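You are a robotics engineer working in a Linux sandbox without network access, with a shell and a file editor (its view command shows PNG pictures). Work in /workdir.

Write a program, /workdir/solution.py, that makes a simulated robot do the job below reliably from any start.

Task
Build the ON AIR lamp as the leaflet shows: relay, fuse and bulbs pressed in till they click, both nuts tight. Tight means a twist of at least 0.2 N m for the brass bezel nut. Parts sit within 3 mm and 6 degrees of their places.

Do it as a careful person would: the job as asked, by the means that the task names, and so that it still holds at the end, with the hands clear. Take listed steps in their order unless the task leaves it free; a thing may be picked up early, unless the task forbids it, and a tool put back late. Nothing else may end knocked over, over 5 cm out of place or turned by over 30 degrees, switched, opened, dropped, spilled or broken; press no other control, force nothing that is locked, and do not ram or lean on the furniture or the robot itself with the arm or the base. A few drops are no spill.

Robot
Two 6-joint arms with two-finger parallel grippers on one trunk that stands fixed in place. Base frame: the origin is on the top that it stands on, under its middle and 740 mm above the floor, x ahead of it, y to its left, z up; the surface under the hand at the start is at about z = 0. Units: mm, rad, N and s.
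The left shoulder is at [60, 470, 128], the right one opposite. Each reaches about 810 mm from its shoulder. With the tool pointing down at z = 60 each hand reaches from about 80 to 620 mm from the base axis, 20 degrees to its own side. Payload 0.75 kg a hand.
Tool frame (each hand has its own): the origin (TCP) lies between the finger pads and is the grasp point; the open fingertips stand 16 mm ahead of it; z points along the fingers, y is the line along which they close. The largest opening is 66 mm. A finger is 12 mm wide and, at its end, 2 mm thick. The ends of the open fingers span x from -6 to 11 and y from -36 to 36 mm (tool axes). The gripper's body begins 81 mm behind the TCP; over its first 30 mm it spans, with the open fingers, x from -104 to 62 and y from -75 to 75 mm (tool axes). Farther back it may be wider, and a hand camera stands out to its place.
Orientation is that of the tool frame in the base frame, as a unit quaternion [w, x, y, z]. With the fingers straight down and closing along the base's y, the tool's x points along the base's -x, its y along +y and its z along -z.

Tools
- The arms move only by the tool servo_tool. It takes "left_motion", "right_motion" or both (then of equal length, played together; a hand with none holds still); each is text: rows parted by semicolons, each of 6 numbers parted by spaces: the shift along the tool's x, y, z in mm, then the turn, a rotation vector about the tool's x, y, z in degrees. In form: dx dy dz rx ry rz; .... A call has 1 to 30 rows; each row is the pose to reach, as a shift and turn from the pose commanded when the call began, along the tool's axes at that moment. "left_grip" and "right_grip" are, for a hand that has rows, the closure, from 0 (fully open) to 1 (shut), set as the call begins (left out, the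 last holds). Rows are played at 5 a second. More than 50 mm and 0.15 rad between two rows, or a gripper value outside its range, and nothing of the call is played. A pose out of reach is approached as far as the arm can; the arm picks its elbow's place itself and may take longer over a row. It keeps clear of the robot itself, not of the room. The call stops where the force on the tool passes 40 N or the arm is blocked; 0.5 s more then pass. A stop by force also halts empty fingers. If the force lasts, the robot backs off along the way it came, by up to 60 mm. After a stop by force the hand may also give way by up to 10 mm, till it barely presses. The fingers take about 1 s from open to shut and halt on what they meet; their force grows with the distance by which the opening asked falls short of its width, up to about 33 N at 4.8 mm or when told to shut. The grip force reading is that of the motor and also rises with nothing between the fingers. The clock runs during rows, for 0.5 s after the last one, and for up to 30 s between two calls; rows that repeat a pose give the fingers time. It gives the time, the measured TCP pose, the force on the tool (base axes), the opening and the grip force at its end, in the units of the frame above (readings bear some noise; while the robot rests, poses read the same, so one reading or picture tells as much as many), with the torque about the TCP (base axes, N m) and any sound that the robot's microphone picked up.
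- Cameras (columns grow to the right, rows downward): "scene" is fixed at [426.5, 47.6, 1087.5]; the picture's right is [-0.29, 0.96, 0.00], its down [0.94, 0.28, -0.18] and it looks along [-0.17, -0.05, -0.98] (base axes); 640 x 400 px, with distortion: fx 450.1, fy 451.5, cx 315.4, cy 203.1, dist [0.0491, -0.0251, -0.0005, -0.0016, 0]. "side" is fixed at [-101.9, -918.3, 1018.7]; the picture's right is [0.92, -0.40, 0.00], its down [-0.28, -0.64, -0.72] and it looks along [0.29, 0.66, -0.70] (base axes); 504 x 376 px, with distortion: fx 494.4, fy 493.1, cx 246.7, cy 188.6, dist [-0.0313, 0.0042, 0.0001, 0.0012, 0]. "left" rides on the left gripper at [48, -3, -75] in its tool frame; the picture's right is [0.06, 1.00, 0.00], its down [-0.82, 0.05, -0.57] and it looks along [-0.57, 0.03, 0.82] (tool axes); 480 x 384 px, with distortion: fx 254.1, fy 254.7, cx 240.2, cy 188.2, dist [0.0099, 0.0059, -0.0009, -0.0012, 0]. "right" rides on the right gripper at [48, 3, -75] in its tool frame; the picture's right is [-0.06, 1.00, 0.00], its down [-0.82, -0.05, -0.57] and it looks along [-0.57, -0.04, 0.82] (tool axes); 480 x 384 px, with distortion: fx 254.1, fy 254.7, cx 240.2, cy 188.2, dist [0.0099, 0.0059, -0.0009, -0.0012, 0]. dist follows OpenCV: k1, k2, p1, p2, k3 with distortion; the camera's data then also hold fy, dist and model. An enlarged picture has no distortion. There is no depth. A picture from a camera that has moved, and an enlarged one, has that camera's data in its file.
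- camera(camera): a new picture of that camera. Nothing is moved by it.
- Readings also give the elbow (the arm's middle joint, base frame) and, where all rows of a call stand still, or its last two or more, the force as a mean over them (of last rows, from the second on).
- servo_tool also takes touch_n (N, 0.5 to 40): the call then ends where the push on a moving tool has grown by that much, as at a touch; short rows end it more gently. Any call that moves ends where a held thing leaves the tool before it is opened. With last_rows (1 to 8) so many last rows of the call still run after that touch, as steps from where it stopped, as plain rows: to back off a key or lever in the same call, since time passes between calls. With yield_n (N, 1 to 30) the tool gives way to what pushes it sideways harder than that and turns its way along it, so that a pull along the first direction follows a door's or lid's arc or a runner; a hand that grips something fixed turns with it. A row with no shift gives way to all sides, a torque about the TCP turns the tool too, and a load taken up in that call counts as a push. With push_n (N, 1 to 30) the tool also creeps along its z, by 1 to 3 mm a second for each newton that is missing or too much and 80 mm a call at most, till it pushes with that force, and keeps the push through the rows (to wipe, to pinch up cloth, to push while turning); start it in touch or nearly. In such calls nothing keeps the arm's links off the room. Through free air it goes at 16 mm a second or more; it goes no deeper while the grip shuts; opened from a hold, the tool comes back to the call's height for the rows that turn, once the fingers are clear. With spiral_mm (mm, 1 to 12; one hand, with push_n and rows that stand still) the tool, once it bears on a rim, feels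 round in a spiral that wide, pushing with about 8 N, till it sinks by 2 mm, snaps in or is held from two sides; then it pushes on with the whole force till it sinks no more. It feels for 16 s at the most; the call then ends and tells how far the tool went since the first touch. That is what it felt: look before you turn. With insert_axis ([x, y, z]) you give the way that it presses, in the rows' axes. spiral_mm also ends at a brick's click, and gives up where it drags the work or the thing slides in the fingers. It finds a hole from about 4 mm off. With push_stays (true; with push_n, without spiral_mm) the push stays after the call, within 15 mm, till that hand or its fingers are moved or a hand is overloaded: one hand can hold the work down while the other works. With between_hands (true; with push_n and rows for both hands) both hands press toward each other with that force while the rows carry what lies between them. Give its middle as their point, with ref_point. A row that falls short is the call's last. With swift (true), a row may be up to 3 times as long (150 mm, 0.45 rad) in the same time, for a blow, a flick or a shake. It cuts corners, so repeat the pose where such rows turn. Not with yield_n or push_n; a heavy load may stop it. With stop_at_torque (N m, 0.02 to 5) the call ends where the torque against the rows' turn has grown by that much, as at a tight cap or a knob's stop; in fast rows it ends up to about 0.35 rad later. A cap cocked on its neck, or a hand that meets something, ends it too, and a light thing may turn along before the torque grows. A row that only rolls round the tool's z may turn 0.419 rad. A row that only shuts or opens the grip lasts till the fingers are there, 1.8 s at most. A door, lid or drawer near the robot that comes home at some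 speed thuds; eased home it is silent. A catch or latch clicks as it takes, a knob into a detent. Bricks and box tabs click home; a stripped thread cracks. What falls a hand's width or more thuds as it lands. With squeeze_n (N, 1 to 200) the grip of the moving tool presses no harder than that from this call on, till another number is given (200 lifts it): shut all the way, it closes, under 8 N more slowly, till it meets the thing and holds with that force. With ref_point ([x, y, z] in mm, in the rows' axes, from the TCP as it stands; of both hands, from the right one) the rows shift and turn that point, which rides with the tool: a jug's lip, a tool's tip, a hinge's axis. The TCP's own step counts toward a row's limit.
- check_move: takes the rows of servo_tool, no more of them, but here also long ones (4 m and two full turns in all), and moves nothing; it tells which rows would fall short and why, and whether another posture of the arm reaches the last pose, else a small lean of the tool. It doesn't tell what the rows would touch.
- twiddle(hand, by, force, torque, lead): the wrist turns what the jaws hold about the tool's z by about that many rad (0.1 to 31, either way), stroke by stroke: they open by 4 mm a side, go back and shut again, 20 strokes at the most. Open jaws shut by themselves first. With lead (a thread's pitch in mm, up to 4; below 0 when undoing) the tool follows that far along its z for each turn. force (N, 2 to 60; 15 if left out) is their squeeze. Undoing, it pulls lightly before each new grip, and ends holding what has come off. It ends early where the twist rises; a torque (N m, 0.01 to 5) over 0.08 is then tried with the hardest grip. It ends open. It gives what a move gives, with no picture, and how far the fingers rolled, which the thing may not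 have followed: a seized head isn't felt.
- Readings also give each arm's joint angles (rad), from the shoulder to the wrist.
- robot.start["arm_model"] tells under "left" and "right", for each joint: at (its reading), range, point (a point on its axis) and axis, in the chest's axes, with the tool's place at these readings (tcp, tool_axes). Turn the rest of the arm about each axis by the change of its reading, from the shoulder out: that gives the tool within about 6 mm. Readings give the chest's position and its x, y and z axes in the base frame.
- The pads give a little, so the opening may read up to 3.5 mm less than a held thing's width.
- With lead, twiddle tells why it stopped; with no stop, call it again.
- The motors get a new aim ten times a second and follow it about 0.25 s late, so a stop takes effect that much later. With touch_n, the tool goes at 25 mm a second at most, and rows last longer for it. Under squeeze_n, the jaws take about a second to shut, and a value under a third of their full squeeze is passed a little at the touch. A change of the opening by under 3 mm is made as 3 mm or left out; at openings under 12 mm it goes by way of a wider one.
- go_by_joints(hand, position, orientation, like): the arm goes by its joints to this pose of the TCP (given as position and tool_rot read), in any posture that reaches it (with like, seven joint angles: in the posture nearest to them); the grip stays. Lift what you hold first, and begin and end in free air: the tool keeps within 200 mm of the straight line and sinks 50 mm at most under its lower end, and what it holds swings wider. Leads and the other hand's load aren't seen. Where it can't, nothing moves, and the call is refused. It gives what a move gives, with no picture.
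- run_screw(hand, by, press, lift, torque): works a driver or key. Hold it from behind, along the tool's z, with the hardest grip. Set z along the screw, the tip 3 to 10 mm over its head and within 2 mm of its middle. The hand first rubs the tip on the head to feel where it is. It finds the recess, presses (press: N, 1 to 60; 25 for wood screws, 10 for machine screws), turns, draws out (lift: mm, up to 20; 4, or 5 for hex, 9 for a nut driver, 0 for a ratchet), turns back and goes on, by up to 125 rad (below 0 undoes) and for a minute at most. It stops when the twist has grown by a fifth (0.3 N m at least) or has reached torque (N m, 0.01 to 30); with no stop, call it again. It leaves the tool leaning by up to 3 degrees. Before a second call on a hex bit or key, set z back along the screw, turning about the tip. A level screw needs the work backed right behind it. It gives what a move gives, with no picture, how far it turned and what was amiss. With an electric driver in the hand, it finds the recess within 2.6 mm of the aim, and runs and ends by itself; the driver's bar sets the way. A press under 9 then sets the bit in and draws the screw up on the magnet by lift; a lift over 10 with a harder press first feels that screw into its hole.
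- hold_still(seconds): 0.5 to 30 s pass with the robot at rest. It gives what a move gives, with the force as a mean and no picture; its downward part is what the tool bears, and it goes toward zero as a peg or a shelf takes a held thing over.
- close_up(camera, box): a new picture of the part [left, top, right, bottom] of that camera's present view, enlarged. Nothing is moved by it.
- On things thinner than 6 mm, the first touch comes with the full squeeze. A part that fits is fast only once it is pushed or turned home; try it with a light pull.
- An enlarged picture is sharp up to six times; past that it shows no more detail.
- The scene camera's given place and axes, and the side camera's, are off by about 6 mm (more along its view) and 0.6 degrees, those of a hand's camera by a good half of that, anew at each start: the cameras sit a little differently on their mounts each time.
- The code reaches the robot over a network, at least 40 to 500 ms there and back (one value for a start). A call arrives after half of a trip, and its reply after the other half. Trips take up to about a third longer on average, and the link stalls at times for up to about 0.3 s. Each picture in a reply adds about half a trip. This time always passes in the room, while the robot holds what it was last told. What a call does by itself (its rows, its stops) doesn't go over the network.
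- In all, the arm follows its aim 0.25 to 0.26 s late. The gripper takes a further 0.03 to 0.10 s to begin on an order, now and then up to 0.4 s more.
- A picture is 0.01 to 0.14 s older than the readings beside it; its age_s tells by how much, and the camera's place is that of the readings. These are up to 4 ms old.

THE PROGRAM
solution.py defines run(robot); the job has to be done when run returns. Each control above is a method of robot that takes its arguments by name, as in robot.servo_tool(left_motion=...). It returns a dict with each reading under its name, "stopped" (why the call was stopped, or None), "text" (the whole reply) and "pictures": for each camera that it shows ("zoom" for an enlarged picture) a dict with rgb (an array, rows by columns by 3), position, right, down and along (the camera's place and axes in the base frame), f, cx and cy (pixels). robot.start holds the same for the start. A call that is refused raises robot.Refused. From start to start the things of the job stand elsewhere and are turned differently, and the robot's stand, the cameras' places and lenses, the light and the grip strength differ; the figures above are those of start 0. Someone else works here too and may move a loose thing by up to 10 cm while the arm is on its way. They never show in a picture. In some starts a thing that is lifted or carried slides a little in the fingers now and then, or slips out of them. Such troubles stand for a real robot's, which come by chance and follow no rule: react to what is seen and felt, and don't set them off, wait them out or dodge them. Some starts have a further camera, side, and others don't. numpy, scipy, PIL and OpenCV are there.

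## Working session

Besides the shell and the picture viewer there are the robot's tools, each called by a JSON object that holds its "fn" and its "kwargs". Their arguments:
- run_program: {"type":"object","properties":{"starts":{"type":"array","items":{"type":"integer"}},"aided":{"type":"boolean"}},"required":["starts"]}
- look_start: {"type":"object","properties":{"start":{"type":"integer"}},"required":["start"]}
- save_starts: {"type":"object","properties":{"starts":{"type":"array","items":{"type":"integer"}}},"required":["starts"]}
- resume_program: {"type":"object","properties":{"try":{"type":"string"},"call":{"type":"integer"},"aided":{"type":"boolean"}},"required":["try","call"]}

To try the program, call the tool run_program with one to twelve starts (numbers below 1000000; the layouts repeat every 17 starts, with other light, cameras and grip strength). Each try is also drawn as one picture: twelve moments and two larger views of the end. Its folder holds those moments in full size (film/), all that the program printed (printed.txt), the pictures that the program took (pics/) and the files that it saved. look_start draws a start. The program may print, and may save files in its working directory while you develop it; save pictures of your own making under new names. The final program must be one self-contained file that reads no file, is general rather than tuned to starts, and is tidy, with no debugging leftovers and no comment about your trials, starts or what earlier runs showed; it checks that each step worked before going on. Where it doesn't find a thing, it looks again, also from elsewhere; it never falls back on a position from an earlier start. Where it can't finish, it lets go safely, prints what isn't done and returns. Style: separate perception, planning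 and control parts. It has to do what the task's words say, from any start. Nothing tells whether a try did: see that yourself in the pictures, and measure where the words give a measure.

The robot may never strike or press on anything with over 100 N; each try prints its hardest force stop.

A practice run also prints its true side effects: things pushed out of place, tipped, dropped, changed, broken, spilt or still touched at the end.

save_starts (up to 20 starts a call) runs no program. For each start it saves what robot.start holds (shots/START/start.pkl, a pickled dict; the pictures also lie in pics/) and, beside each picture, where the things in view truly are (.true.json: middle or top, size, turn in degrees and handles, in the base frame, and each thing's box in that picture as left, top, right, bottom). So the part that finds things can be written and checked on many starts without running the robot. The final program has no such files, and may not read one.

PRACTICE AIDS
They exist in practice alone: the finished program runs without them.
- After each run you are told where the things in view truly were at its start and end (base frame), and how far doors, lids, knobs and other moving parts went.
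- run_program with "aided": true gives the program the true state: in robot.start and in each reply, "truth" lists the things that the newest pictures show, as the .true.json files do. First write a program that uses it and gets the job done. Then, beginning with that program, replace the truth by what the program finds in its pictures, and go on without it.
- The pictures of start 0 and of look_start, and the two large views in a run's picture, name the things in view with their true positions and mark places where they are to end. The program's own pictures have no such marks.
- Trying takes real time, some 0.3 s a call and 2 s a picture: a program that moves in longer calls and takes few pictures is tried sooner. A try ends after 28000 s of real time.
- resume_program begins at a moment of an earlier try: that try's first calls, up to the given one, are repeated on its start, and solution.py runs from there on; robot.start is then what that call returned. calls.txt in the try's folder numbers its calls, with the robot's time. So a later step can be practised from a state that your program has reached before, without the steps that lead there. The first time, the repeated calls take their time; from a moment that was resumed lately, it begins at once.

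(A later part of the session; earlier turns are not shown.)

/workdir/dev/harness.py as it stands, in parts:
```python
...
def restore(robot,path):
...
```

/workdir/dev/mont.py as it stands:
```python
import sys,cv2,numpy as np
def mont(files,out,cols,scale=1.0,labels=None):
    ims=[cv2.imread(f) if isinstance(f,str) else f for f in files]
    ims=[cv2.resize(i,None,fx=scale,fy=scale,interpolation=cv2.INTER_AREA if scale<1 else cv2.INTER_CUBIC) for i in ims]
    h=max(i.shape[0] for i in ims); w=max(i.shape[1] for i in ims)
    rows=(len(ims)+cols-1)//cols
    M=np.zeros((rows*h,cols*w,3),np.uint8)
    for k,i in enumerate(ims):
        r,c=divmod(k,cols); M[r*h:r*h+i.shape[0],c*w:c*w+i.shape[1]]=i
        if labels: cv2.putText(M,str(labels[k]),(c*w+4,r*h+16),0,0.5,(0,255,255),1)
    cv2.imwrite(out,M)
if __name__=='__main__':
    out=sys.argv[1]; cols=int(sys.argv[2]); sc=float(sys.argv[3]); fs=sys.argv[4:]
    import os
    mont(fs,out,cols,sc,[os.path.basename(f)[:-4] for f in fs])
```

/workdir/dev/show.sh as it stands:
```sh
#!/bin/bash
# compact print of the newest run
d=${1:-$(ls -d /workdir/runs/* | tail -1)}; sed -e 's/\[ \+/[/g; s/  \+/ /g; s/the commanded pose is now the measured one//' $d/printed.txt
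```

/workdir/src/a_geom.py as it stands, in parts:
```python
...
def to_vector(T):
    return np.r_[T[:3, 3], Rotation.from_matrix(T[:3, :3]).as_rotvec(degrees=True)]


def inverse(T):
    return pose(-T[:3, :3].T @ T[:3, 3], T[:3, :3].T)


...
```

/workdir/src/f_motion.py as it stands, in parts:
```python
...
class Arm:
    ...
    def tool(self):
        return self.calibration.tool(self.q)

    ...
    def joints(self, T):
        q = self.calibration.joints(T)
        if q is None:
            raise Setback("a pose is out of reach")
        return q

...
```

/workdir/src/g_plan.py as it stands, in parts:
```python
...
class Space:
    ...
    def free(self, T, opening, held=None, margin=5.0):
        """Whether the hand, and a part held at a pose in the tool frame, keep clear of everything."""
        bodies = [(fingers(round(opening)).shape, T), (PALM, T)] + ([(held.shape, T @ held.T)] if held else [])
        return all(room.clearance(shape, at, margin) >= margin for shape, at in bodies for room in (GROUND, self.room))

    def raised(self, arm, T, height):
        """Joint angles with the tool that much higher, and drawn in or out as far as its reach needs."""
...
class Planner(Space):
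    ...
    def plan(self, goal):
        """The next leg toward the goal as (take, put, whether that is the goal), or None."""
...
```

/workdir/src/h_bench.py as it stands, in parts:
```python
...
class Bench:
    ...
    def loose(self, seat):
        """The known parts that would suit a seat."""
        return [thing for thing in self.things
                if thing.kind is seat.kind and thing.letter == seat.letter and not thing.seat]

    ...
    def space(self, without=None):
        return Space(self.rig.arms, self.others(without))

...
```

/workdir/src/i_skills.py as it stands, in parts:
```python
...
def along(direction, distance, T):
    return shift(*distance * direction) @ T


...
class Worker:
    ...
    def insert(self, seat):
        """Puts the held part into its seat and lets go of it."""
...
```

```bash
cd /workdir; cat src/b_vision.py src/d_find.py
```

```text
# ======================================================================================
# Perception, part 1: cameras and the fitting of shapes to the edges in their pictures.
# ======================================================================================

EDGE_FAINT, EDGE_STRONG = 0.12, 0.5


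class View:
    """One picture with its lens and the camera's pose."""

    def __init__(self, picture, T=None):
        self.rgb = picture["rgb"]
        self.focal = np.array([picture["f"], picture.get("fy", picture["f"])], float)
        self.centre = np.array([picture["cx"], picture["cy"]], float)
        self.dist = np.array(picture.get("dist", np.zeros(5)), float)
        axes = np.stack([picture["right"], picture["down"], picture["along"]], 1)
        self.given = pose(picture["position"], Rotation.from_matrix(axes).as_matrix())
        self.T = self.given if T is None else T
        self.size = np.array(self.rgb.shape[1::-1])
        self.tone = cv2.GaussianBlur(np.sqrt(self.rgb.astype(np.float32) + 4), (0, 0), 0.7)
        self.level, self.screens, self._maps = float(np.median(self.rgb[..., 1])), [], {}

    def pixels(self, local):
        """Pixels of points given in the camera's own frame."""
        x, y = (local[:, :2] / np.maximum(local[:, 2:], 1.0)).T
        k1, k2, p1, p2, k3 = self.dist
        r2 = x * x + y * y
        near = np.minimum(r2, 2.5)
        gain = 1 + near * (k1 + near * (k2 + near * k3))
        return self.centre + self.focal * np.stack([x * gain + 2 * p1 * x * y + p2 * (r2 + 2 * x * x),
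                                                    y * gain + p1 * (r2 + 2 * y * y) + 2 * p2 * x * y], 1)

    def project(self, points):
        return self.pixels(apply(inverse(self.T), np.atleast_2d(points)))

    def contains(self, pixels, margin=0.0):
        return ((pixels >= margin) & (pixels <= self.size - 1 - margin)).all(-1)

    def rays(self, pixels):
        K = np.array([[self.focal[0], 0, self.centre[0]], [0, self.focal[1], self.centre[1]], [0, 0, 1]])
        flat = cv2.undistortPoints(np.asarray(pixels, float).reshape(-1, 1, 2), K, self.dist).reshape(-1, 2)
        return unit(np.c_[flat, np.ones(len(flat))] @ self.T[:3, :3].T)

    def on_level(self, pixels, z):
        """The points at height z that these pixels show."""
        rays = self.rays(pixels)
        return self.T[:3, 3] + rays * ((z - self.T[2, 3]) / rays[:, 2])[:, None]

    def sample(self, pixels, image=None):
        image = self.tone if image is None else image
        pixels = np.asarray(pixels, np.float32)
        grid = pixels.reshape(-1, pixels.shape[-2], 2)
        values = cv2.remap(image, grid[..., 0], grid[..., 1], cv2.INTER_LINEAR, borderMode=cv2.BORDER_REPLICATE)
        return values.reshape(pixels.shape[:-1] + image.shape[2:])

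    def edge_maps(self, blur):
        """Edge strength for each of eight edge directions."""
        blur = round(2 * blur) / 2
        if blur not in self._maps:
            gx, gy = (cv2.Sobel(self.tone, cv2.CV_32F, *d, ksize=3) / 8 for d in ((1, 0), (0, 1)))
            xx, xy, yy = (gx * gx).sum(2), (gx * gy).sum(2), (gy * gy).sum(2)
            total = np.sqrt(xx + yy) + 1e-6
            strength = np.clip((total - EDGE_FAINT) / EDGE_STRONG, 0, 1)
            shares = [(c * c * xx + 2 * c * s * xy + s * s * yy) / total ** 2
                      for c, s, _ in ring(1, 0, sides=16)[:8]]
            self._maps[blur] = np.array([cv2.GaussianBlur((strength * (share ** 4 - 0.15)).astype(np.float32),
                                                          (0, 0), max(blur, 0.5)) for share in shares])
        return self._maps[blur]


class Trace:
    """Points along the edges of a shape that one view should show."""

    def __init__(self, view, shape, relative, screens=(), spacing=4.0):
        """relative is the shape's pose in the camera's frame; screens are (shape, pose) pairs in that frame."""
        edges, eye = shape.edges, inverse(relative)[:3, 3]
        sight = unit(eye - (edges[:, :3] + edges[:, 3:6]) / 2)
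        front_1, front_2 = (sight * edges[:, 6:9]).sum(1), (sight * edges[:, 9:12]).sum(1)
        outline = front_1 * front_2 < 0
        index = np.flatnonzero(np.choose(edges[:, 12].astype(int), [np.maximum(front_1, front_2) > 0.05, outline,
                                                                    np.minimum(front_1, front_2) > 0.15]))
        a, b = (apply(relative, edges[index, k:k + 3]) for k in (0, 3))
        length = np.linalg.norm(view.pixels(a) - view.pixels(b), axis=1) / spacing
        count = np.minimum(length + (index * 0.618) % 1, 150).astype(int)
        self.index = np.repeat(index, count)
        self.share = np.concatenate([(np.arange(n) + 0.5) / n for n in count] + [np.zeros(0)])[:, None]
        self.view, self.points = view, self.points_on(shape)
        local = apply(relative, self.points)
        keep = (local[:, 2] > 20) & view.contains(view.pixels(local), 3)
        keep[keep] = ~shape.hides(eye, self.points[keep])
        for screen, T in screens:
            to_screen = inverse(T)
            keep[keep] = ~screen.hides(to_screen[:3, 3], apply(to_screen, local[keep]))
        self.index, self.share, self.points = self.index[keep], self.share[keep], self.points[keep]
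        self.outline = outline[self.index]
        self.pixels = view.pixels(local[keep])
        ahead = self.points + 0.2 * unit(edges[self.index, 3:6] - edges[self.index, :3])
        self.along = unit(view.pixels(apply(relative, ahead)) - self.pixels)
        self.normal = self.along[:, ::-1] * [1, -1]

    def __len__(self):
        return len(self.points)

    def points_on(self, shape):
        edges = shape.edges[self.index]
        return edges[:, :3] + self.share * (edges[:, 3:6] - edges[:, :3])

    def measure(self, reach):
        """For each point, the offset in pixels to the likeliest picture edge, and that edge's weight."""
        step = 0.5 if reach < 8 else 1.0
        offsets = np.arange(-reach - 2 * step, reach + 2.5 * step, step)
        line = self.pixels[:, None] + offsets[None, :, None] * self.normal[:, None]
        profile = sum(self.view.sample(line + s * self.along[:, None]) for s in (-1.5, 0, 1.5)) / 3
        slope = np.linalg.norm(profile[:, 2:] - profile[:, :-2], axis=2) / (2 * step)
        before, middle, after = slope[:, :-2], slope[:, 1:-1], slope[:, 2:]
        offsets = offsets[2:-2]
        peak = (middle >= before) & (middle > after)
        merit = peak * middle / (middle + EDGE_STRONG) * np.exp(-0.5 * (offsets / (0.7 * reach)) ** 2)
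        rows, best = np.arange(len(self)), merit.argmax(1)
        before, middle, after = before[rows, best], middle[rows, best], after[rows, best]
        fine = 0.5 * (before - after) / np.minimum(before - 2 * middle + after, -1e-6)
        weight = peak[rows, best] * np.clip((middle - EDGE_FAINT) / EDGE_STRONG, 0, 1)
        return offsets[best] + step * np.clip(fine, -0.5, 0.5), weight


def best_slide(traces, maps, reach, stride):
    """The slide in pixels that lays the traces best on the picture's edges, and its score."""
    pixels = np.round(np.vstack([t.pixels for t in traces])).astype(int)
    normal = np.vstack([t.normal for t in traces])
    bins = np.round(np.arctan2(normal[:, 1], normal[:, 0]) / (np.pi / 8)).astype(int) % 8
    reach = int(np.ceil(reach / stride)) * stride
    if not len(pixels):
        return np.zeros(2), 0.0
    low, high = pixels.min(0) - reach, pixels.max(0) + reach + 1
    size, inner = np.array(maps.shape[:0:-1]), np.maximum(low, 0)
    padded = np.pad(maps[:, inner[1]:high[1], inner[0]:high[0]],
                    [(0, 0)] + [(inner[k] - low[k], max(high[k] - size[k], 0)) for k in (1, 0)])
    score = np.zeros((2 * reach // stride + 1,) * 2, np.float32)
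    for (u, v), k in zip(pixels - pixels.min(0), bins):
        score += padded[k, v:v + 2 * reach + 1:stride, u:u + 2 * reach + 1:stride]
    row, column = np.unravel_index(score.argmax(), score.shape)
    return np.array([column, row]) * stride - reach, float(score.max()) / len(pixels)


class Fit:
    """The result of fit_edges: the unknowns, their covariance and how well the edges agree."""

    def __init__(self, x, covariance, support, count):
        self.x, self.covariance, self.support, self.count = x, covariance, support, count


def fit_edges(layout, spread, reaches, start=None, spacing=4.0):
    """Finds the unknowns x that lay shapes on picture edges.

    layout(x) lists (view, shape, its pose in that camera, screens); x is expected at 0 +- spread.
    reaches are the search widths in pixels, from the first round to the last.
    """
    spread = np.asarray(spread, float)
    x = np.zeros(len(spread)) if start is None else np.array(start, float)
    prior = np.diag(spread ** -2.0)
    normal_matrix, support, count = prior, 0.0, 0
    for reach in reaches:
        entries = layout(x)
        traces = [Trace(*entry, spacing=spacing) for entry in entries]
        used = [k for k, trace in enumerate(traces) if len(trace)]
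        count = sum(len(trace) for trace in traces)
        if count < 12:
            return Fit(x, np.diag(spread ** 2), 0.0, count)
        offset, weight = (np.concatenate(part) for part in zip(*(traces[k].measure(reach) for k in used)))
        columns = []
        for nudge in np.eye(len(x)) * 0.01:
            nudged = layout(x + nudge)
            columns.append(np.concatenate([
                ((traces[k].view.pixels(apply(nudged[k][2], traces[k].points_on(nudged[k][1])))
                  - traces[k].pixels) * traces[k].normal).sum(1) for k in used]) / 0.01)
        J, step = np.stack(columns, 1), np.zeros(len(x))
        for scale in (0.6, 0.4, 0.25, 0.25):
            width = max(scale * reach, 0.6)
            trust = weight / (1 + ((offset - J @ step) / width) ** 2) ** 2 / (3 * width) ** 2
            normal_matrix = J.T @ (J * trust[:, None]) + prior
            step = np.linalg.solve(normal_matrix, J.T @ (trust * offset) - prior @ x)
        x = x + step
        support = float(np.mean((weight > 0.15) & (np.abs(offset - J @ step) < max(0.55 * reach, 1.2))))
    return Fit(x, np.linalg.inv(normal_matrix), support, count)


# ======================================================================================
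# Perception, part 2: finding the board and the parts.
# ======================================================================================

class Thing:
    """The board, the base or a part at a pose in the world; a part first gets a seat, then it is fitted there."""

    def __init__(self, kind, T, letter=None):
        self.kind, self.T, self.letter = kind, T, letter
        self.seat, self.fitted, self.failures = None, kind is BASE, 0

    def __str__(self):
        return f"{self.kind.name} {self.letter}" if self.letter else self.kind.name

    @property
    def shape(self):
        return LETTERED[self.letter] if self.letter else self.kind.shape

    @property
    def middle(self):
        return self.T[:3, 3] + self.kind.middle * self.T[:3, 2]

    def at(self, T):
        return Thing(self.kind, T, self.letter)

    def displacement(self, motion):
        """The farthest that a motion takes any corner."""
        corners = apply(self.T, self.shape.corners[0])
        return np.linalg.norm(apply(motion, corners) - corners, axis=1).max()


def entries(view, camera, things, screens=()):
    """The layout for fit_edges of some things in one view; they hide each other, and screens hide them."""
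    to_camera = inverse(camera)
    placed = [(thing.shape, to_camera @ thing.T) for thing in list(things) + list(screens)]
    return [(view, shape, T, placed[:k] + placed[k + 1:]) for k, (shape, T) in enumerate(placed[:len(things)])]


def find_board(view, things):
    """The world's pose in the robot's base frame, roughly, from a whole picture of the fixed camera."""
    maps, best = view.edge_maps(1.0), (-1.0, None)
    middle = view.on_level([view.size / 2], MAT_TOP)[0]
    for yaw in range(-12, 13, 2):
        guess = shift(300, np.clip(middle[1], -80, 80)) @ turn(z=yaw) @ shift(-40, 0, 0)
        for reach in (80, 8):
            traces = [Trace(*entry, spacing=3) for entry in entries(view, inverse(guess) @ view.given, things)]
            slide, score = best_slide(traces, maps, reach, 2 if reach > 8 else 1)
            pixel = view.project(guess[:3, 3] + 20 * UP)
            guess = shift(*(view.on_level(pixel + slide, 20) - view.on_level(pixel, 20))[0]) @ guess
        best = max(best, (score, guess), key=lambda pair: pair[0])
    return best[1]


def fit_camera(views, camera, things, screens, spread, reaches, pivot=None):
    """The camera's pose that lays these things on the pictures' edges, and the fit."""
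    pivot = camera if pivot is None else shift(*pivot)

    def placed(x):
        return moved(pivot, x) @ inverse(pivot) @ camera
    fit = fit_edges(lambda x: [entry for view in views for entry in entries(view, placed(x), things, screens)],
                    spread, reaches, spacing=6)
    return placed(fit.x), fit


def locate_hand_camera(view, doubt, things, screens):
    """Fits the pose of a hand's camera, starting from view.T, which is that far off (mm, degrees)."""
    reach, camera = 3 * np.hypot(doubt[0] / 200, np.radians(doubt[1])) * view.focal[0], view.T
    spread = np.repeat([2 * doubt[0] + 1, 2 * doubt[1] + 0.3], 3)
    if reach < 5:
        return fit_camera([view], camera, things, screens(camera), spread, (5, 3, 2, 2))
    maps, starts = view.edge_maps(2.0), []
    for roll in np.arange(-2, 3) * doubt[1] if doubt[1] > 0.7 else [0]:
        rolled = camera @ turn(z=roll)
        traces = [Trace(*entry, spacing=6) for entry in entries(view, rolled, things, screens(rolled))]
        slide, score = best_slide(traces, maps, min(reach, 60), 2)
        starts.append((score, rolled @ turn(*np.degrees([slide[1], -slide[0]] / view.focal), 0)))
    starts.sort(key=lambda pair: -pair[0])
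    return max((fit_camera([view], start, things, screens(start), spread, (12, 9, 7, 5, 4, 3, 2, 2))
                for _, start in starts[:2]), key=lambda found: found[1].support)


def tile_boxes(view, points, zoom):
    """Boxes of the picture whose enlargements together show these points."""
    pixels, size = view.project(points), view.size / zoom
    pixels, boxes = pixels[view.contains(pixels, 2)], []
    while len(pixels):
        corner = pixels[pixels[:, 1].argmin()]
        options = [np.clip(corner - size * (share, 0.08), 0, view.size - size) for share in np.arange(0.08, 1, 0.12)]
        covers = [(np.abs(pixels - option - size / 2) < size * 0.44).all(1) | (pixels == corner).all(1)
                  for option in options]
        best = int(np.argmax([cover.sum() for cover in covers]))
        boxes.append(np.r_[options[best], options[best] + size])
        pixels = pixels[~covers[best]]
    return boxes


def zoom_box(view, points, margin=1.3, most=6.0):
    """The box of the picture that holds these points."""
    pixels = view.project(points)
< truncated lines 288-309 >
...      self.level = float(np.median(self.rgb[self.source >= 0][:, 1])) if (self.source >= 0).any() else 1.0

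    def spots(self, kind):
        """Places that have a kind's colour, the likeliest first, each with the view that shows it."""
        found = []
        for colour in kind.colours:
            mask = cv2.morphologyEx(coloured(self.rgb, colour, self.level).astype(np.uint8), cv2.MORPH_CLOSE,
                                    np.ones((1, 1) if colour == "white" else (4, 4), np.uint8))
            if kind in (NUT, LENS):
                mask = without_holes(mask, 900 if kind is LENS else 90)
            depth = cv2.GaussianBlur(cv2.distanceTransform(mask, cv2.DIST_L2, 5), (0, 0), 1.5)
            least, most = {LENS: (10, 60), NUT: (2.2 if colour == "brass" else 9, 14)}.get(kind, (3.5, 1e4))
            merit = depth if colour != "white" else depth / 20
            if kind is BULB:
                bright = np.sqrt(self.rgb.min(2).astype(np.float32))
                merit = cv2.GaussianBlur(bright, (0, 0), 4) - 0.5 * cv2.GaussianBlur(bright, (0, 0), 12)
            peaks = (merit >= cv2.dilate(merit, np.ones((15, 15)))) & (depth > least) & (depth < most)
            found += [(merit[i, j], np.r_[self.low + (i, j), self.z], self.views[self.source[i, j]])
                      for i, j in np.argwhere(peaks)]
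        return [spot[1:] for spot in sorted(found, key=lambda spot: -spot[0])]


def without_holes(mask, largest):
    count, labels, stats, _ = cv2.connectedComponentsWithStats(1 - mask, connectivity=4)
    return mask | (stats[:, cv2.CC_STAT_AREA] < largest)[labels].astype(np.uint8)


def coloured(rgb, colour, level):
    """Which pixels have this colour; level is the brightness of the ground in that picture."""
    r, g, b = np.moveaxis(rgb.astype(np.float32) + 3, -1, 0)
    return {"red": lambda: (r > 2.1 * g) & (r > 2.0 * b) & (g < 1.45 * b),
            "orange": lambda: ((r > 1.22 * g) | (r > 250)) & (g > 1.3 * b) & (g < 2.7 * b) & (r > 1.7 * b),
            "brass": lambda: (r > 0.9 * g) & (r < 1.65 * g) & (g > 1.4 * b),
            "blue": lambda: (b > 1.6 * r) & (b > 1.3 * g),
            "white": lambda: np.minimum(np.minimum(r, g), 1.1 * b) > min(1.5 * level, 215)}[colour]()


def colour_share(thing, view, screens=()):
    """How much of a part's body shows its colour in this view."""
    corners = thing.shape.corners[-1]
    middle = corners.mean(0)
    inside = np.vstack([middle + share * (corners - middle) for share in (0.5, 0.65, 0.8)])
    points = apply(thing.T, inside)
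    pixels = view.project(points)
    keep = view.contains(pixels)
    for screen in screens:
        to_screen = inverse(screen.T)
        keep &= ~screen.shape.hides(apply(to_screen, view.T[:3, 3]), apply(to_screen, points))
    if keep.sum() < 4:
        return 0.0
    rgb = view.sample(pixels[keep][None], view.rgb)[0]
    return float(np.any([coloured(rgb, colour, view.level) for colour in thing.kind.colours], 0).mean())


def near(things, point, distance=70.0):
    """The things that may reach to within about this distance of a point."""
    return [thing for thing in things
            if thing.shape.clearance(apply(inverse(thing.T), [point]))[0] < distance]


def fit_thing(thing, views, screens, doubt, slide=False, axes=np.eye(3)):
    """The part as the views show it. doubt is how far off it may be: mm, mm in height and degrees,
    or six such figures along and about the given axes."""
    doubt = np.array(doubt if len(doubt) == 6 else [doubt[0], *doubt, doubt[2], doubt[2]], float)
    pivot = thing.T @ shift(z=thing.kind.middle)
    distance = np.linalg.norm(pivot[:3, 3] - views[0].T[:3, 3])
    scale = views[0].focal[0] / distance

    def placed(x):
        return thing.at(moved(pivot, np.r_[axes @ x[:3], axes @ x[3:]]) @ shift(z=-thing.kind.middle))

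    def layout(x):
        return [entries(view, view.T, [placed(x)], view.screens + screens)[0] for view in views]
    start = np.zeros(6)
    if slide:
        view = views[0]
        offset, _ = best_slide([Trace(*layout(start)[0])], view.edge_maps(min(0.7 * scale, 2.5)),
                               2 * doubt[0] * scale, 1 + (scale > 2))
        start[:3] = (view.T[:3, 3] + distance * view.rays(view.project(pivot[:3, 3]) + offset)[0] - pivot[:3, 3]) @ axes
    last = max(2.0, 0.7 * scale)
    reaches = np.geomspace(max(min(doubt[0] + 0.12 * doubt[4], 4.0) * scale, 1.5 * last), last, 6)
    fit = fit_edges(layout, doubt, reaches, start, max(2.5, scale))
    return placed(fit.x), fit


def read_letter(lens, view):
    """The lens with its letter, turned so that the letter's top points along its x; and how well that matches."""
    steps = np.arange(-FACE_HALF, FACE_HALF + 0.1, 1.0)
    face = np.stack(np.meshgrid(steps, steps, [LETTER_TOP], indexing="ij"), -1).reshape(-1, 3)
    options = []
    for quarter in range(4):
        T = lens.T @ turn(z=90 * quarter)
        white = view.sample(view.project(apply(T, face))[None], view.rgb)[0][:, 1].astype(float)
        for letter, mask in LETTER_MASKS.items():
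            print_ = cv2.blur(mask.astype(np.float32), (25, 25))[::FACE_SCALE, ::FACE_SCALE].ravel()
            options.append((float(np.corrcoef(white + 1e-6 * print_, print_)[0, 1]), Thing(LENS, T, letter)))
    match, lens = max(options, key=lambda option: option[0])
    return lens, match


def rest_poses(kind, point, others):
    """How a part may lie near a point: (turns, height of its middle, how likely)."""
    rests = [(rest, level + height, odds) for level in {ground(point), ground(point, others)}
             for rest, height, odds in kind.rests]
    slopes = [np.eye(4)]
    outward = np.asarray(point[:2]) - MAT_CENTRE
    for k in np.flatnonzero(np.abs(np.abs(outward) - MAT_HALF) < 25):
        slopes.append(turn(*np.cross(UP, np.eye(3)[k]) * np.sign(outward[k]) * (14 if kind is LENS else 25)))
    for slope, (rest, height, odds) in itertools.product(slopes, rests):
        if slope is not slopes[0]:
            height += MAT_TOP / 2 - ground(point)
        upright = abs(rest[2, 2]) > 0.99
        yaws = np.arange(0, max(kind.period, 1) if upright else 360, 12.0)
        yield [slope @ turn(z=yaw) @ rest for yaw in yaws], height, odds


def judge(thing, fit, view, screens):
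    """How well a fitted part agrees with a view, from 0 to 1."""
    if any(other.shape.clearance(apply(inverse(other.T), [thing.middle]))[0] < 2 for other in screens):
        return 0.0
    share = colour_share(thing, view, view.screens + screens) if thing.kind.colours else 1.0
    return fit.support * min(share / (0.35 if thing.kind is LENS else 0.75), 1) * fit.count / (fit.count + 8)


def recognise(kind, point, view, others):
    """The part of this kind that best explains a coloured spot, and a score from 0 to 1."""
    screens, ray = near(others, point), view.project(point)
    scale = view.focal[0] / np.linalg.norm(point - view.T[:3, 3])
    maps, best = view.edge_maps(min(0.9 * scale, 2.5)), (None, 0.0)
    for turns, height, odds in rest_poses(kind, point, screens):
        middle, options = view.on_level(ray, height)[0], []
        for T in turns:
            thing = Thing(kind, shift(*middle) @ T @ shift(z=-kind.middle))
            trace = Trace(*entries(view, view.T, [thing], view.screens)[0], spacing=max(2.5, scale))
            if len(trace) > 10:
                slide, score = best_slide([trace], maps, (9 if kind is LENS else 6) * scale, 1 + (scale > 2))
                options.append((score, thing.at(shift(*(view.on_level(ray + slide, height)[0] - middle)) @ thing.T)))
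        peaks = [option for k, option in enumerate(options)
                 if option[0] >= max(options[k - 1][0], options[(k + 1) % len(options)][0])]
        for _, start in sorted(peaks, key=lambda option: -option[0])[:4]:
            thing, fit = fit_thing(start, [view], screens, (2.0, 2.5, 12.0))
            match = 1.0
            if kind is LENS:
                thing, match = read_letter(thing, view)
                thing, fit = fit_thing(thing, [view], screens, (1.5, 2.5, 8.0))
                thing, match = read_letter(thing, view)
            score = judge(thing, fit, view, screens) * min(match / 0.8, 1) * odds
            if score > best[1]:
                best = (thing, score)
    return best


def find_parts(plan, known, false_spots=(), least=0.5):
    """The parts in a plan that are missing among the known things."""
    found, wanted = [], {kind: kind.count - sum(thing.kind is kind for thing in known) for kind in PARTS}
    for kind in PARTS:
        options, tried = [], []
        for point, view in plan.spots(kind):
            if sum(score > least + 0.12 for _, score in options) >= wanted[kind] or len(tried) > 24:
                break
            taken = [thing for thing in known + found + [thing for thing, score in options if score > least]
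                     if thing.kind in PARTS or thing.kind is GRID and not thing.fitted and kind.colours[-1] == "white"]
            if any(np.linalg.norm(point - other) < 6 for other in tried) or any(
                    thing.shape.hides(apply(inverse(thing.T), view.T[:3, 3]),
                                      apply(inverse(thing.T), view.on_level(view.project(point), -5)))[0]
                    for thing in taken):
                continue
            tried.append(point)
            thing, score = recognise(kind, point, view, known + found)
            if thing and not any(np.linalg.norm((thing.middle - spot)[:2]) < 10 for spot in false_spots):
                options.append((thing, score))
            if DEBUG: print("   spot", kind.name, point.round(), round(score, 2))  # DEV
        chosen = []
        for thing, score in sorted(options, key=lambda option: -option[1]):
            if score > least and len(chosen) < wanted[kind] and not any(
                    np.linalg.norm(thing.middle - other.middle) < 12 or thing.letter and thing.letter == other.letter
                    for other in chosen + found + [other for other in known if other.kind.colours]):
                thing.score = score  # DEV
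                chosen.append(thing)
        found += chosen
    return found


def still_there(part, tiles, screens):
    """Whether the fixed camera's pictures show a loose part where it was."""
    view = min(tiles, key=lambda tile: np.abs(tile.project(part.middle)[0] / tile.size - 0.5).max())
    found, fit = fit_thing(part, [view], screens, (1.0, 1.0, 4.0))
    return judge(found, fit, view, screens) > 0.6


def measure_loose(part, views, screens):
    """A loose part as close views show it, and a score from 0 to 1."""
    spread = 10.0 if part.kind in PARTS else 2.0
    starts = [fit_thing(part, [view], screens, (4.0, 4.0, 0.7 * spread), slide=True)[0] for view in views]
    if part.kind in PARTS:
        starts += [recognise(part.kind, part.middle, view, screens)[0] for view in views]
    options = []
    for start in [part] + [start for start in starts if start and start.letter == part.letter]:
        for doubt in ((3.0, 3.0, spread), (1.5, 1.5, 0.6 * spread)):
            start, fit = fit_thing(start, views, screens, doubt)
        options.append((start, np.mean([judge(start, fit, view, screens) for view in views])))
    return max(options, key=lambda option: option[1])


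def measure_held(part, tool, view):
    """A held part as the hand's camera shows it, and a score. It may have slid or swung between the pads."""
    found, fit = fit_thing(part, [view], [], (0.6, 0.6, 0.6, 0.7, 1.5, 0.7), axes=tool[:3, :3])
    best, pads = (found, fit.support), tool @ shift(PAD_MIDDLE, 0, 10)
    for swing in (0, 20, -20, 40, -40) if fit.support < 0.72 else ():
        start = part.at(pads @ turn(y=swing) @ inverse(pads) @ part.T)
        start = fit_thing(start, [view], [], (4.0, 1.0, 4.0, 1.5, 12.0, 1.5), True, tool[:3, :3])[0]
        found, fit = fit_thing(start, [view], [], (1.0, 0.6, 1.0, 1.0, 3.0, 1.0), axes=tool[:3, :3])
        gripped = part.shape.clearance(apply(inverse(found.T) @ tool, [(PAD_MIDDLE, 0, z) for z in (0, 8, 15)])).min()
        score = fit.support * fit.count / (fit.count + 4) - 0.2 - 0.002 * abs(swing)
        if score > best[1] and gripped < 3:
            best = (found, score)
    return best


def measure_seated(part, views, screens, entry):
    """A part that stands in its seat, fully home or higher, as views show it; and a score from 0 to 1."""
    play, tilt = (0.4, 2.0) if part.kind in PINS + (NUT,) else (0.8, 3.0 if part.kind is LENS else 0.7)
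    options = []
    for height in np.arange(0, min(entry, 14), 2.5):
        start = part.at(shift(z=height) @ part.T)
        found, fit = fit_thing(start, views, screens, (play, play, 1.5, tilt, tilt, tilt))
        if np.linalg.norm((found.T - part.T)[:2, 3]) < 2.5:
            options.append((found, fit.support * fit.count / (fit.count + 4)))
    return max(options, key=lambda option: option[1] - 0.01 * (option[0].T - part.T)[2, 3], default=(part, 0.0))


def measure_frame(thing, view, screens, wide):
    """The base or the fitted grid as one close view shows it, and the fit; it may have slid on its level."""
    options = [fit_thing(thing, [view], screens, (0.6, 0.6, 0.05, 0.02, 0.02, 0.2))]
    for yaw in (0, 2.5, -2.5) if wide else ():
        start, _ = fit_thing(thing.at(thing.T @ turn(z=yaw)), [view], screens, (7.0, 7.0, 0.05, 0.02, 0.02, 1.5), True)
        start = thing.at(level(start.T @ inverse(thing.T)) @ thing.T)
        options.append(fit_thing(start, [view], screens, (1.5, 1.5, 0.05, 0.02, 0.02, 0.6)))
    return max(options, key=lambda option: option[1].support + 0.06 * (option is options[0]))


def find_frame(thing, whole, tiles, screens):
    """The base, the grid or the bezel, looked for where it was and then all around; and the fit's support."""
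    def refined(start):
        shown = [view for view in tiles if view.contains(view.project(apply(start.T, start.shape.corners[0]))).any()]
        return fit_thing(start, shown or [whole], screens, (4.0, 4.0, 2.0))
    found, fit = refined(thing)
    if fit.support < 0.8:
        maps, starts = whole.edge_maps(1.0), []
        scale = whole.focal[0] / np.linalg.norm(thing.middle - whole.T[:3, 3])
        for yaw in np.arange(-45, 46, 1.5):
            start = thing.at(shift(*thing.T[:3, 3]) @ turn(z=heading(thing.T[:3, 0]) + yaw))
            slide, score = best_slide([Trace(*entries(whole, whole.T, [start])[0], spacing=3)], maps, 130 * scale, 1)
            pixel, z = whole.project(start.middle), start.middle[2]
            starts.append((score, start.at(shift(*(whole.on_level(pixel + slide, z)[0] - start.middle)) @ start.T)))
        starts = [start for _, start in sorted(starts, key=lambda pair: -pair[0])[:3]]
        starts += [start.at(start.T @ turn(z=180)) for start in starts if start.kind.period > 180]
        found, fit = max([(found, fit)] + [refined(start) for start in starts], key=lambda pair: pair[1].support)
    return found, fit.support
DEBUG = False  # DEV
```

```bash
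cd /workdir; cat dev/core.py; bash dev/show.sh runs/029_start7 | cut -c1-220 | head -120
```

```text
import sys,glob,pickle,os,time; sys.path.insert(0,'/workdir/dev')
for _f in sorted(glob.glob('/workdir/src/*.py')): exec(compile(open(_f).read(),_f,'exec'))
np.set_printoptions(precision=2,suppress=True,linewidth=170)
def draw(entries,scale=1,gamma=False):
    out={}
    for e in entries:
        v=e[0]; rgb=(np.sqrt(v.rgb/255.)*255).astype(np.uint8) if gamma else v.rgb
        im=out.setdefault(id(v),cv2.resize(rgb,None,fx=scale,fy=scale,interpolation=cv2.INTER_CUBIC))
        t=Trace(*e,spacing=6/scale)
        for u,w in (t.pixels+0.5)*scale-0.5:
            cv2.circle(im,(int(round(u*16)),int(round(w*16))),10,(255,0,255),-1,cv2.LINE_AA,4)
    return [np.ascontiguousarray(i[:,:,::-1]) for i in out.values()]
from mont import mont
 resume True [-0.44 0.47 0.02]
 resume True [-0.56 -0.27 0. ]
 frame base 1.0 [-0.71 -0.44 -1.08 -0.29 0.57 0.1 ]
 frame grid 1.0 [-0.14 -0.1 -0.12 0.05 0.28 0. ]
 frame bezel 0.99 [-0.66 -1.12 -4.87 -0.83 1.06 0.09]
 survey: gr[110,,,0] be[202,,-1] A[,26,296] I[157,457] R[-113,,305] N[-112,-113] O[-108,-344] re[,79,229] fu[,209,-193] nu[,229,-245] nu[,234,-363] bu[231,252] bu[,140,-329] bu[161,223] bu[232,296] bu[,101,-247]
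 cal 13.9/4.07(0.85,584) cal 6.9/1.25(0.84,591) cal 1.1/0.10(0.96,750) cal 0.1/0.39(0.96,615) cal 0.8/0.12(0.97,233) cal 0.2/0.17(0.95,303) cal 0.5/0.24(0.98,173) cal 0.2/0.12(0.94,344) cal 16.6/1.76(0.87,568) cal 7.0/1.
 plan relay: left lean 90A w21.6 gap 7 G[24. 0. 9.] cost 0.0+0.6+0.0 stopover [88. 300. 18.]
 #1 examine relay score 0.93 moved [-0.1 0.1 -0.2] [0.7 -0.4 0.4] cal 0.3/0.11(0.96,189)
 plan relay: left lean 90A w21.6 gap 7 G[24. 0. 10.5] cost 0.0+0.7+0.0 stopover [88. 300. 18.]
 #2 hover relay score 0.94 moved [0.1 0. 0. ] [0.3 -0.3 -0.1] cal 0.3/0.18(0.96,250)
 grasp off [-0.21 0.1 -0.07] closed 20.9 21.6
 #3 in hand relay score 0.96 moved [-0.1 0.2 0.3] [0. -0.7 0.1] cal 0.2/0.08(0.98,88)
 #4 in hand relay score 0.94 moved [-0.1 -0. -0.1] [-0. -1. -0.] cal 0.3/0.20(0.97,126)
 plan relay: left lean 45B w21.6 gap 7 G[17.6 0. 26.1] cost 0.6+0.6+0.6 
 #5 examine relay score 0.95 moved [-0.2 -0.3 -0.4] [179.1 -0. -0.4] cal 0.1/0.09(0.96,361)
 plan relay: left lean 45A w21.6 gap 7 G[-13.6 0. 27.6] cost 0.6+0.7+0.6 
 #6 hover relay score 0.94 moved [-0.1 -0.1 0.1] [0.2 0.5 -0.5] cal 0.6/0.07(0.98,186)
 grasp off [-0.21 0.2 -0.2 ] closed 20.9 21.6
 #7 in hand relay score 0.95 moved [-0.3 -0. 0. ] [0. -0.5 -0. ] cal 0.2/0.10(0.94,214)
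Setback: the relay cannot be put down as it is held.
ck 120 frame base 0.99 [-0.67 -0.4 -0.99 -0.26 0.57 0.09]
 frame grid 0.99 [0.01 -0. -0.02 0.01 0.01 0. ]
 frame bezel 1.0 [-0.3 -0.13 -1.11 -0.26 1.62 0.01]
 survey: gr[110,,,0] be[202,,-1] A[,26,296] I[157,457] R[-113,,305] N[-112,-113] O[-108,-344] re[109,300] fu[,209,-193] nu[,229,-245] nu[,234,-363] bu[,140,-329] bu[161,223] bu[232,296] bu[228,251] bu[,,98,-247]
SEAT relay [12. 24.] t=259
 plan relay: left lean 45A w21.6 gap 7 G[-13.6 0. 27.6] cost 0.7+0.7+0.6 
 #8 examine relay score 0.90 moved [0.2 -0. -0.5] [179.7 -2.9 -1.8] cal 0.3/0.11(0.99,193)
 plan relay: left lean 45B w21.6 gap 7 G[20.4 0. 30.4] cost 0.5+0.7+0.6 
 #9 hover relay score 0.91 moved [-0.1 -0.1 -0. ] [0.6 0.5 0.4] cal 0.3/0.08(0.95,288)
 grasp off [-0.2 0.23 0.42] closed 20.9 21.6
 #10 in hand relay score 1.00 moved [0.2 -0.1 0.2] [0.1 -0. -0.1] cal 0.2/0.10(0.96,120)
Setback: there is no free way for the arm.
ck 159 frame base 0.99 [-0.64 -0.37 -0.89 -0.26 0.55 0.09]
 frame grid 0.99 [0. 0. 0.02 0. 0. -0. ]
 frame bezel 1.0 [0.01 -0.11 -0.54 -0.1 -0.23 0.02]
 survey: gr[110,,,0] be[202,,-1] A[,26,296] I[157,457] R[-113,,305] N[-112,-113] O[-108,-344] re[109,300] fu[,209,-193] nu[,229,-245] nu[,234,-363] bu[,140,-329] bu[161,223] bu[228,251] bu[,,98,-247] bu[229,297]
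SEAT fuse [-14. 24.] t=314
 plan fuse: right lean 65B w14.1 gap 2.5 G[20.1 0. 22. ] cost 0.8+1.0+1.6 
 #11 examine fuse score 0.77 moved [0.2 -0.7 0.6] [-0.1 -0.4 0.2] cal 0.2/0.01(0.85,34)
 plan fuse: right lean 65B w14.1 gap 2.5 G[20.1 0. 20.5] cost 0.7+0.9+1.6 
 #12 hover fuse score 0.82 moved [-0.2 0. 0.1] [-0. -0. 0.3] cal 0.2/0.06(0.91,96)
 grasp off [0.4 0.61 -0.07] closed 12.6 14.1
 #13 in hand fuse score 0.88 moved [-0.3 0.1 -0.1] [-0. 0.3 0.1] cal 0.4/0.07(0.90,150)
Setback: the fuse cannot be put down as it is held.
ck 198 frame base 0.99 [-0.63 -0.36 -0.87 -0.25 0.55 0.09]
 frame grid 0.99 [-0. -0. -0.01 -0. -0. 0. ]
 frame bezel 1.0 [-0.28 0.7 0.69 0.09 -0.59 0.3 ]
 survey: gr[110,,,0] be[202,,-1] A[,26,296] I[157,457] R[-113,,305] N[-112,-113] O[-108,-344] re[109,300] fu[,210,-195] nu[,229,-245] nu[,234,-363] bu[,140,-329] bu[161,223] bu[228,251] bu[,,98,-247] bu[229,297]
SEAT fuse [-14. 24.] t=382
 plan fuse: right lean 65B w14.1 gap 4 G[20.1 0. 20.5] cost 0.4+0.9+1.6 
 #14 examine fuse score 0.73 moved [1.2 -0.1 -0.3] [-0.1 -0.2 1. ] cal 0.2/0.08(0.81,36)
 plan fuse: right lean 90A w14.1 gap 4 G[-18. 0. 10.5] cost 0.3+0.9+0.2 stopover [136. -226. 17.]
 #15 hover fuse score 0.63 moved [-0.1 -0.1 0. ] [0. 0. 0.1] cal 0.4/0.03(0.93,250)
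 grasp off [0.59 -0.14 -0.26] closed 12.6 14.1
 #16 in hand fuse score 0.56 moved [0.2 0. 0.1] [0. -0.3 0. ] cal 0.3/0.15(0.97,195)
 #17 in hand fuse score 0.67 moved [0. -0. 0.1] [0. -0. -0.] cal 0.3/0.10(0.96,89)
 plan fuse: right lean 55B w14.1 gap 7 G[18.4 0. 23.5] cost 0.8+0.8+0.7 
 #18 examine fuse score 0.78 moved [-0.8 -1.2 -0.2] [0.3 -0.2 -0.2] cal 0.4/0.02(0.97,74)
 plan fuse: right lean 55B w14.1 gap 7 G[18.4 0. 25. ] cost 0.6+1.0+0.7 
 #19 hover fuse score 0.75 moved [-0.1 0. 0. ] [0. -0. -0.2] cal 0.1/0.07(0.94,53)
 grasp off [-0.39 -0.22 -0.08] closed 12.6 14.1
 #20 in hand fuse score 0.96 moved [-0.1 0. 0.1] [0. -0.1 -0. ] cal 0.1/0.09(0.85,60)
 #21 in hand fuse score 0.93 moved [-0.1 0.1 -0.1] [-0. 0.3 0.1] cal 0.7/0.20(0.99,393)
 seat [0.11 -0.01] 0.98 523
 lined up 0.33 2 sunk 0.92 [-0.32 -0.13] [-0.7 -3.5 2.8]
 push 7 [-0.24 -0.27 6.73] [0.8 2.8 6. ]
 push 12 [-0.35 -0.54 4.67] [1.4 1.7 11.6]
 push 12 [-0.36 -0.49 4.1 ] [1.1 1.2 14.1]
 [508 servo_tool] heard: snap 
 push 18 [-0.76 -0.92 -0.07] [2.8 5.5 16. ]
 inserted [-0.76 -0.92 -0.07] 0.63 [2.8 5.5 16. ]
 seat [-0.01 -0.03] 1.0 325
 #22 inspect fuse score 0.82 moved [0. -0. 0.3] [0.3 -0.2 0. ] cal 0.3/0.16(0.98,244)
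 height 0.37 
ck 274 SEAT relay [12. 24.] t=524
 plan relay: left lean 45B w21.6 gap 7 G[17.6 0. 27.6] cost 0.6+0.7+0.7 
 #23 examine relay score 0.92 moved [0.2 0.2 -0.5] [-1.9 -0.6 0.1] cal 0.3/0.08(0.98,196)
 plan relay: left lean 45B w21.6 gap 7 G[20.4 0. 30.4] cost 0.6+0.7+0.6 
 #24 hover relay score 0.91 moved [-0. -0.2 -0. ] [1.3 0.4 -0.1] cal 0.1/0.09(0.95,287)
 grasp off [-0.29 -0.13 0.23] closed 20.9 21.6
 #25 in hand relay score 0.99 moved [0.6 -0.1 0.1] [0. 0.1 -0.1] cal 0.3/0.05(0.96,117)
Setback: there is no free way for the arm.
ck 301 frame base 0.98 [-0.66 -0.41 -0.94 -0.28 0.56 0.1 ]
 frame grid 0.99 [-0.01 -0.01 0.02 0.01 0. -0. ]
 frame bezel 1.0 [0.09 0.06 0.44 0.08 -0.53 -0. ]
 survey: gr[110,,,0] be[202,,-1] A[,26,296] I[157,457] R[-113,,305] N[-112,-113] O[-108,-344] re[109,300] nu[,229,-245] nu[,234,-363] bu[,140,-329] bu[228,251] bu[,,98,-247] bu[229,297] bu[159,226]
SEAT relay [12. 24.] t=583
 plan relay: left lean 45B w21.6 gap 7 G[20.4 0. 31.9] cost 0.5+0.8+0.6 
 #26 examine relay score 0.90 moved [0.3 0.2 -0.1] [-179.9 3. 0.2] cal 0.3/0.12(0.98,193)
 plan relay: left lean 45B w21.6 gap 7 G[20.4 0. 30.4] cost 0.6+0.7+0.6 
 #27 hover relay score 0.91 moved [-0.1 -0.1 0.1] [0.4 0.4 0.1] cal 0.3/0.07(0.96,289)
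 grasp off [0.49 -0.32 -0.18] closed 20.9 21.6
 #28 in hand relay score 1.00 moved [0.2 -0. -0.1] [0. -0.3 -0.1] cal 0.2/0.04(0.98,121)
Setback: there is no free way for the arm.
ck 336 frame base 0.98 [-0.69 -0.43 -1.02 -0.28 0.57 0.1 ]
 frame grid 0.99 [-0. -0. 0.01 0. 0. -0. ]
 frame bezel 1.0 [-0.2 -0.08 -0.52 -0.15 1.08 0. ]
 survey: gr[110,,,0] be[202,,-1] A[,26,296] I[157,457] R[-113,,305] N[-112,-113] O[-108,-344] re[108,300] nu[,229,-245] nu[,234,-363] bu[,140,-329] bu[228,251] bu[,,98,-247] bu[229,297] bu[159,226]
SEAT relay [12. 24.] t=635
 plan relay: left lean 45B w21.6 gap 7 G[17.6 0. 30.6] cost 0.6+0.8+0.7 
 #29 examine relay score 0.93 moved [0.6 0.5 0.3] [-1.9 -0.3 -0.2] cal 0.2/0.06(0.97,196)
 plan relay: left lean 45B w21.6 gap 7 G[17.6 0. 30.6] cost 0.6+0.8+0.7 
 #30 hover relay score 0.92 moved [-0.1 -0.2 0.2] [0.6 0.3 0.3] cal 0.2/0.08(0.96,300)
 grasp off [-0.18 -0.1 -0.18] closed 20.9 21.6
 #31 in hand relay score 0.99 moved [0.2 0.1 -0.2] [-0. -0.2 0. ] cal 0.1/0.10(0.96,124)
Setback: there is no free way for the arm.
ck 371 frame base 0.98 [-0.71 -0.44 -1.06 -0.29 0.59 0.1 ]
 frame grid 0.99 [0.01 0. 0. -0. -0.01 -0. ]
 frame bezel 1.0 [0.11 0.01 0.16 0.04 -0.65 0.01]
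 survey: gr[110,,,0] be[202,,-1] A[,26,296] I[157,457] R[-113,,305] N[-112,-113] O[-108,-344] re[107,300] nu[,229,-245] nu[,234,-363] bu[,140,-329] bu[228,251] bu[,,98,-247] bu[229,297] bu[159,226]
SEAT relay [12. 24.] t=687
 plan relay: left lean 45A w21.6 gap 7 G[-16.4 0. 31.9] cost 0.6+0.8+0.7 
 #32 examine relay score 0.92 moved [0.6 -0.2 0.6] [179.9 -3.6 -1.6] cal 0.3/0.07(0.97,195)
 plan relay: left lean 45B w21.6 gap 7 G[17.6 0. 30.6] cost 0.6+0.8+0.7 
 #33 hover relay score 0.89 moved [-0.1 -0.1 -0. ] [0.9 0.3 0.1] cal 0.2/0.07(0.97,303)
 grasp off [0.07 -0.06 -0.33] closed 20.9 21.6
 #34 in hand relay score 0.99 moved [0.1 0. -0. ] [0. -0.5 -0.1] cal 0.1/0.08(0.94,125)
Setback: there is no free way for the arm.
ck 409 frame base 0.98 [-0.64 -0.38 -0.86 -0.26 0.55 0.09]
```

```bash
cd /workdir; cat > /tmp/t7.py <<'E'
import sys; sys.path.insert(0,'/workdir/dev')
from harness import *
class R: start=None; Refused=Exception
job=restore(R,'029_start7/ck0274.pkl')
b=job.bench; w=job.worker; seat=STEPS[0][0]
part=b.loose(seat)[0]
take,put,last=w.plan(part,seat)
arm=take.arm
print('take',to_vector(take.tool),np.degrees(arm.joints(take.tool)))
print('put',to_vector(put.tool),np.degrees(arm.joints(put.tool)))
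held=part.at(inverse(take.hold.G))
sp=b.space(part)
arm.q=sp.raised(arm,along(UP,18,take.tool),27)[0]; arm.width=20.9
q=sp.raised(arm,put.tool,26)[0]
print(np.degrees(arm.q),np.degrees(q))
for z in (110,150,200,260):
    print(z,[np.degrees(x) for x in sp.raised(arm,arm.tool,z-arm.tool[2,3])],[np.degrees(x) for x in sp.raised(arm,arm.calibration.tool(q),z-arm.calibration.tool(q)[2,3])])
print(sp.way(arm,q,held))
print('base',arm.calibration.base, arm.shoulder)
for m in (20,10,4,1): print(m,sp.free(arm.tool,20.9,held,m),sp.free(arm.calibration.tool(q),20.9,held,m))
E
python /tmp/t7.py; for s in 1 2 4 6 9; do echo == $s; bash dev/show.sh runs/029_start$s | grep -E "Setback|LAMP|resume|stop|While|real|Not done|built" | cut -c1-200; done
```

```text
   plan relay: left lean 45B w21.6 gap 7 G[17.6  0.  27.6] cost 0.6+0.7+0.7 
take [ 119.35  299.83   25.69   -1.3  -134.71   -0.22] [16.7  36.27 87.92 11.66 97.52 10.71]
put [  4.93  24.    48.9    0.   135.    -0.  ] [ 82.09  24.73 103.76 -54.81  56.93 112.72]
[ 16.7   31.79  86.17  11.95 103.63  12.  ] [ 82.11  21.85 102.54 -52.93  59.35 108.92]
110 [array([ 16.7 ,  28.55,  83.55,  12.36, 109.37,  13.29])] [array([ 82.12,  18.44, 100.24, -50.67,  62.9 , 103.89])]
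150 [array([ 16.7 ,  25.98,  79.77,  13.  , 115.56,  14.81])] [array([ 82.15,  15.25,  96.66, -48.52,  67.28,  98.33])]
200 [array([ 16.04,  17.96,  82.57,  13.17, 120.78,  15.43])] [array([ 82.18,  12.44,  90.74, -46.48,  73.2 ,  91.58])]
260 [] [array([ 82.21,  10.92,  81.29, -45.  ,  80.87,  83.6 ])]
None
base [[   1.      0.02    0.   -257.62]
 [  -0.02    1.      0.    -14.21]
 [   0.      0.      1.      0.  ]
 [   0.      0.      0.      1.  ]] [-189.97  454.86  128.2 ]
20 True False
10 True False
4 True True
1 True True
== 1
 resume True [-0.11 0.02 0.04]
 resume True [-0.01 0.06 -0. ]
 plan relay: left lean 90A w21.6 gap 7 G[24. 0. 9.] cost 0.0+0.6+0.1 stopover [-2. 240. 18.]
 plan relay: left lean 90A w21.6 gap 7 G[24. 0. 9.] cost 0.0+0.6+0.1 stopover [-2. 240. 18.]
 resume True [0. -0.09 -0.24]
 LAMP MOVED [1.51 1.11 0. 0. 0. 0.35]
 [416 servo_tool] the right tool went since the first touch: [-1.4, -1.5, -5.0] | stopped in row 3 (right hand): it sank and bears again, or is held from two sides;  
 resume True [0.05 0.13 0.03]
 LAMP MOVED [-1.61 -0.46 0. 0. 0. -0.24]
The lamp is built.
real 640 cpu 46
== 2
 resume True [-0.02 0.37 0.84]
 resume True [0.07 -0.03 0.13]
 plan relay: left lean 180A w34.8 gap 7 G[2. 17.4 9. ] cost 0.2+2.5+0.1 stopover [53. 360. 18.]
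 plan relay: left lean 180A w34.8 gap 7 G[2. 17.4 9. ] cost 0.2+2.5+0.1 stopover [53. 360. 18.]
Setback: the fuse is not where it was seen.
The lamp is built.
real 512 cpu 51
== 4
 resume True [-0.29 0.25 -0. ]
 resume True [-0.6 -0.64 0.64]
 plan relay: left lean 180B w34.8 gap 2.5 G[2. -17.4 11. ] cost 0.7+2.5+0.0 stopover [1. 319. 18.]
 plan relay: left lean 180A w34.8 gap 2.5 G[2. 17.4 9. ] cost 0.8+2.5+0.1 stopover [1. 319. 18.]
Setback: the relay cannot be put down as it is held.
 plan relay: left lean 180A w34.8 gap 2.5 G[2. 17.4 9. ] cost 0.7+2.5+0.1 stopover [1. 319. 18.]
 plan relay: left lean 180A w34.8 gap 2.5 G[2. 17.4 9. ] cost 0.7+2.5+0.1 stopover [1. 319. 18.]
Setback: the relay cannot be put down as it is held.
 plan bulb: right lean 180A w38.7 gap 7 G[2. 19.4 11. ] cost 0.3+2.5+0.0 stopover [84. -300. 19.]
 plan bulb: right lean 180B w38.7 gap 4 G[2. -19.4 9. ] cost 0.3+2.5+0.0 stopover [84. -300. 19.]
Setback: the bulb cannot be put down as it is held.
 plan bulb: right lean 180B w38.7 gap 2.5 G[2. -19.4 9. ] cost 0.7+2.5+0.0 stopover [84. -300. 19.]
 plan bulb: right lean 180B w38.7 gap 4 G[2. -19.4 9. ] cost 0.3+2.5+0.0 stopover [84. -300. 19.]
 plan bulb: right lean 90A w18.1 gap 7 G[28.5 0. 9. ] cost 0.1+1.0+0.0 stopover [84. -270. 19.]
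The lamp is built.
real 714 cpu 64
== 6
 resume True [-0.48 -0.13 0.02]
 resume True [0.06 0.14 0.03]
 plan relay: left lean 180B w34.8 gap 7 G[2. -17.4 9. ] cost 0.0+2.5+0.0 stopover [88. 300. 18.]
 plan relay: left lean 180B w34.8 gap 7 G[2. -17.4 9. ] cost 0.0+2.5+0.0 stopover [88. 300. 18.]
 LAMP MOVED [2.21 0.82 0. 0. 0. 0.35]
 LAMP MOVED [-1.69 -0.78 0. 0. 0. -0.16]
 plan bulb: right lean 115B w18.1 gap 7 G[26. 0. -0.7] cost 0.2+1.0+0.1 stopover [84. -240. 19.]
 plan bulb: right lean 115B w18.1 gap 7 G[26. 0. -0.7] cost 0.1+1.0+0.1 stopover [84. -240. 19.]
The lamp is built.
real 557 cpu 48
== 9
 resume True [0.13 0.16 0.04]
 resume True [0.5 0.46 -0.52]
 plan relay: left lean 65B w21.6 gap 1.5 G[-21.6 0. 24.5] cost 1.8+0.8+0.2 stopover [88. 300. 18.]
 plan relay: left lean 90A w21.6 gap 7 G[24. 0. 9.] cost 0.0+0.6+0.0 stopover [88. 300. 18.]
Setback: the fuse is not where it was seen.
The lamp is built.
real 560 cpu 46
```

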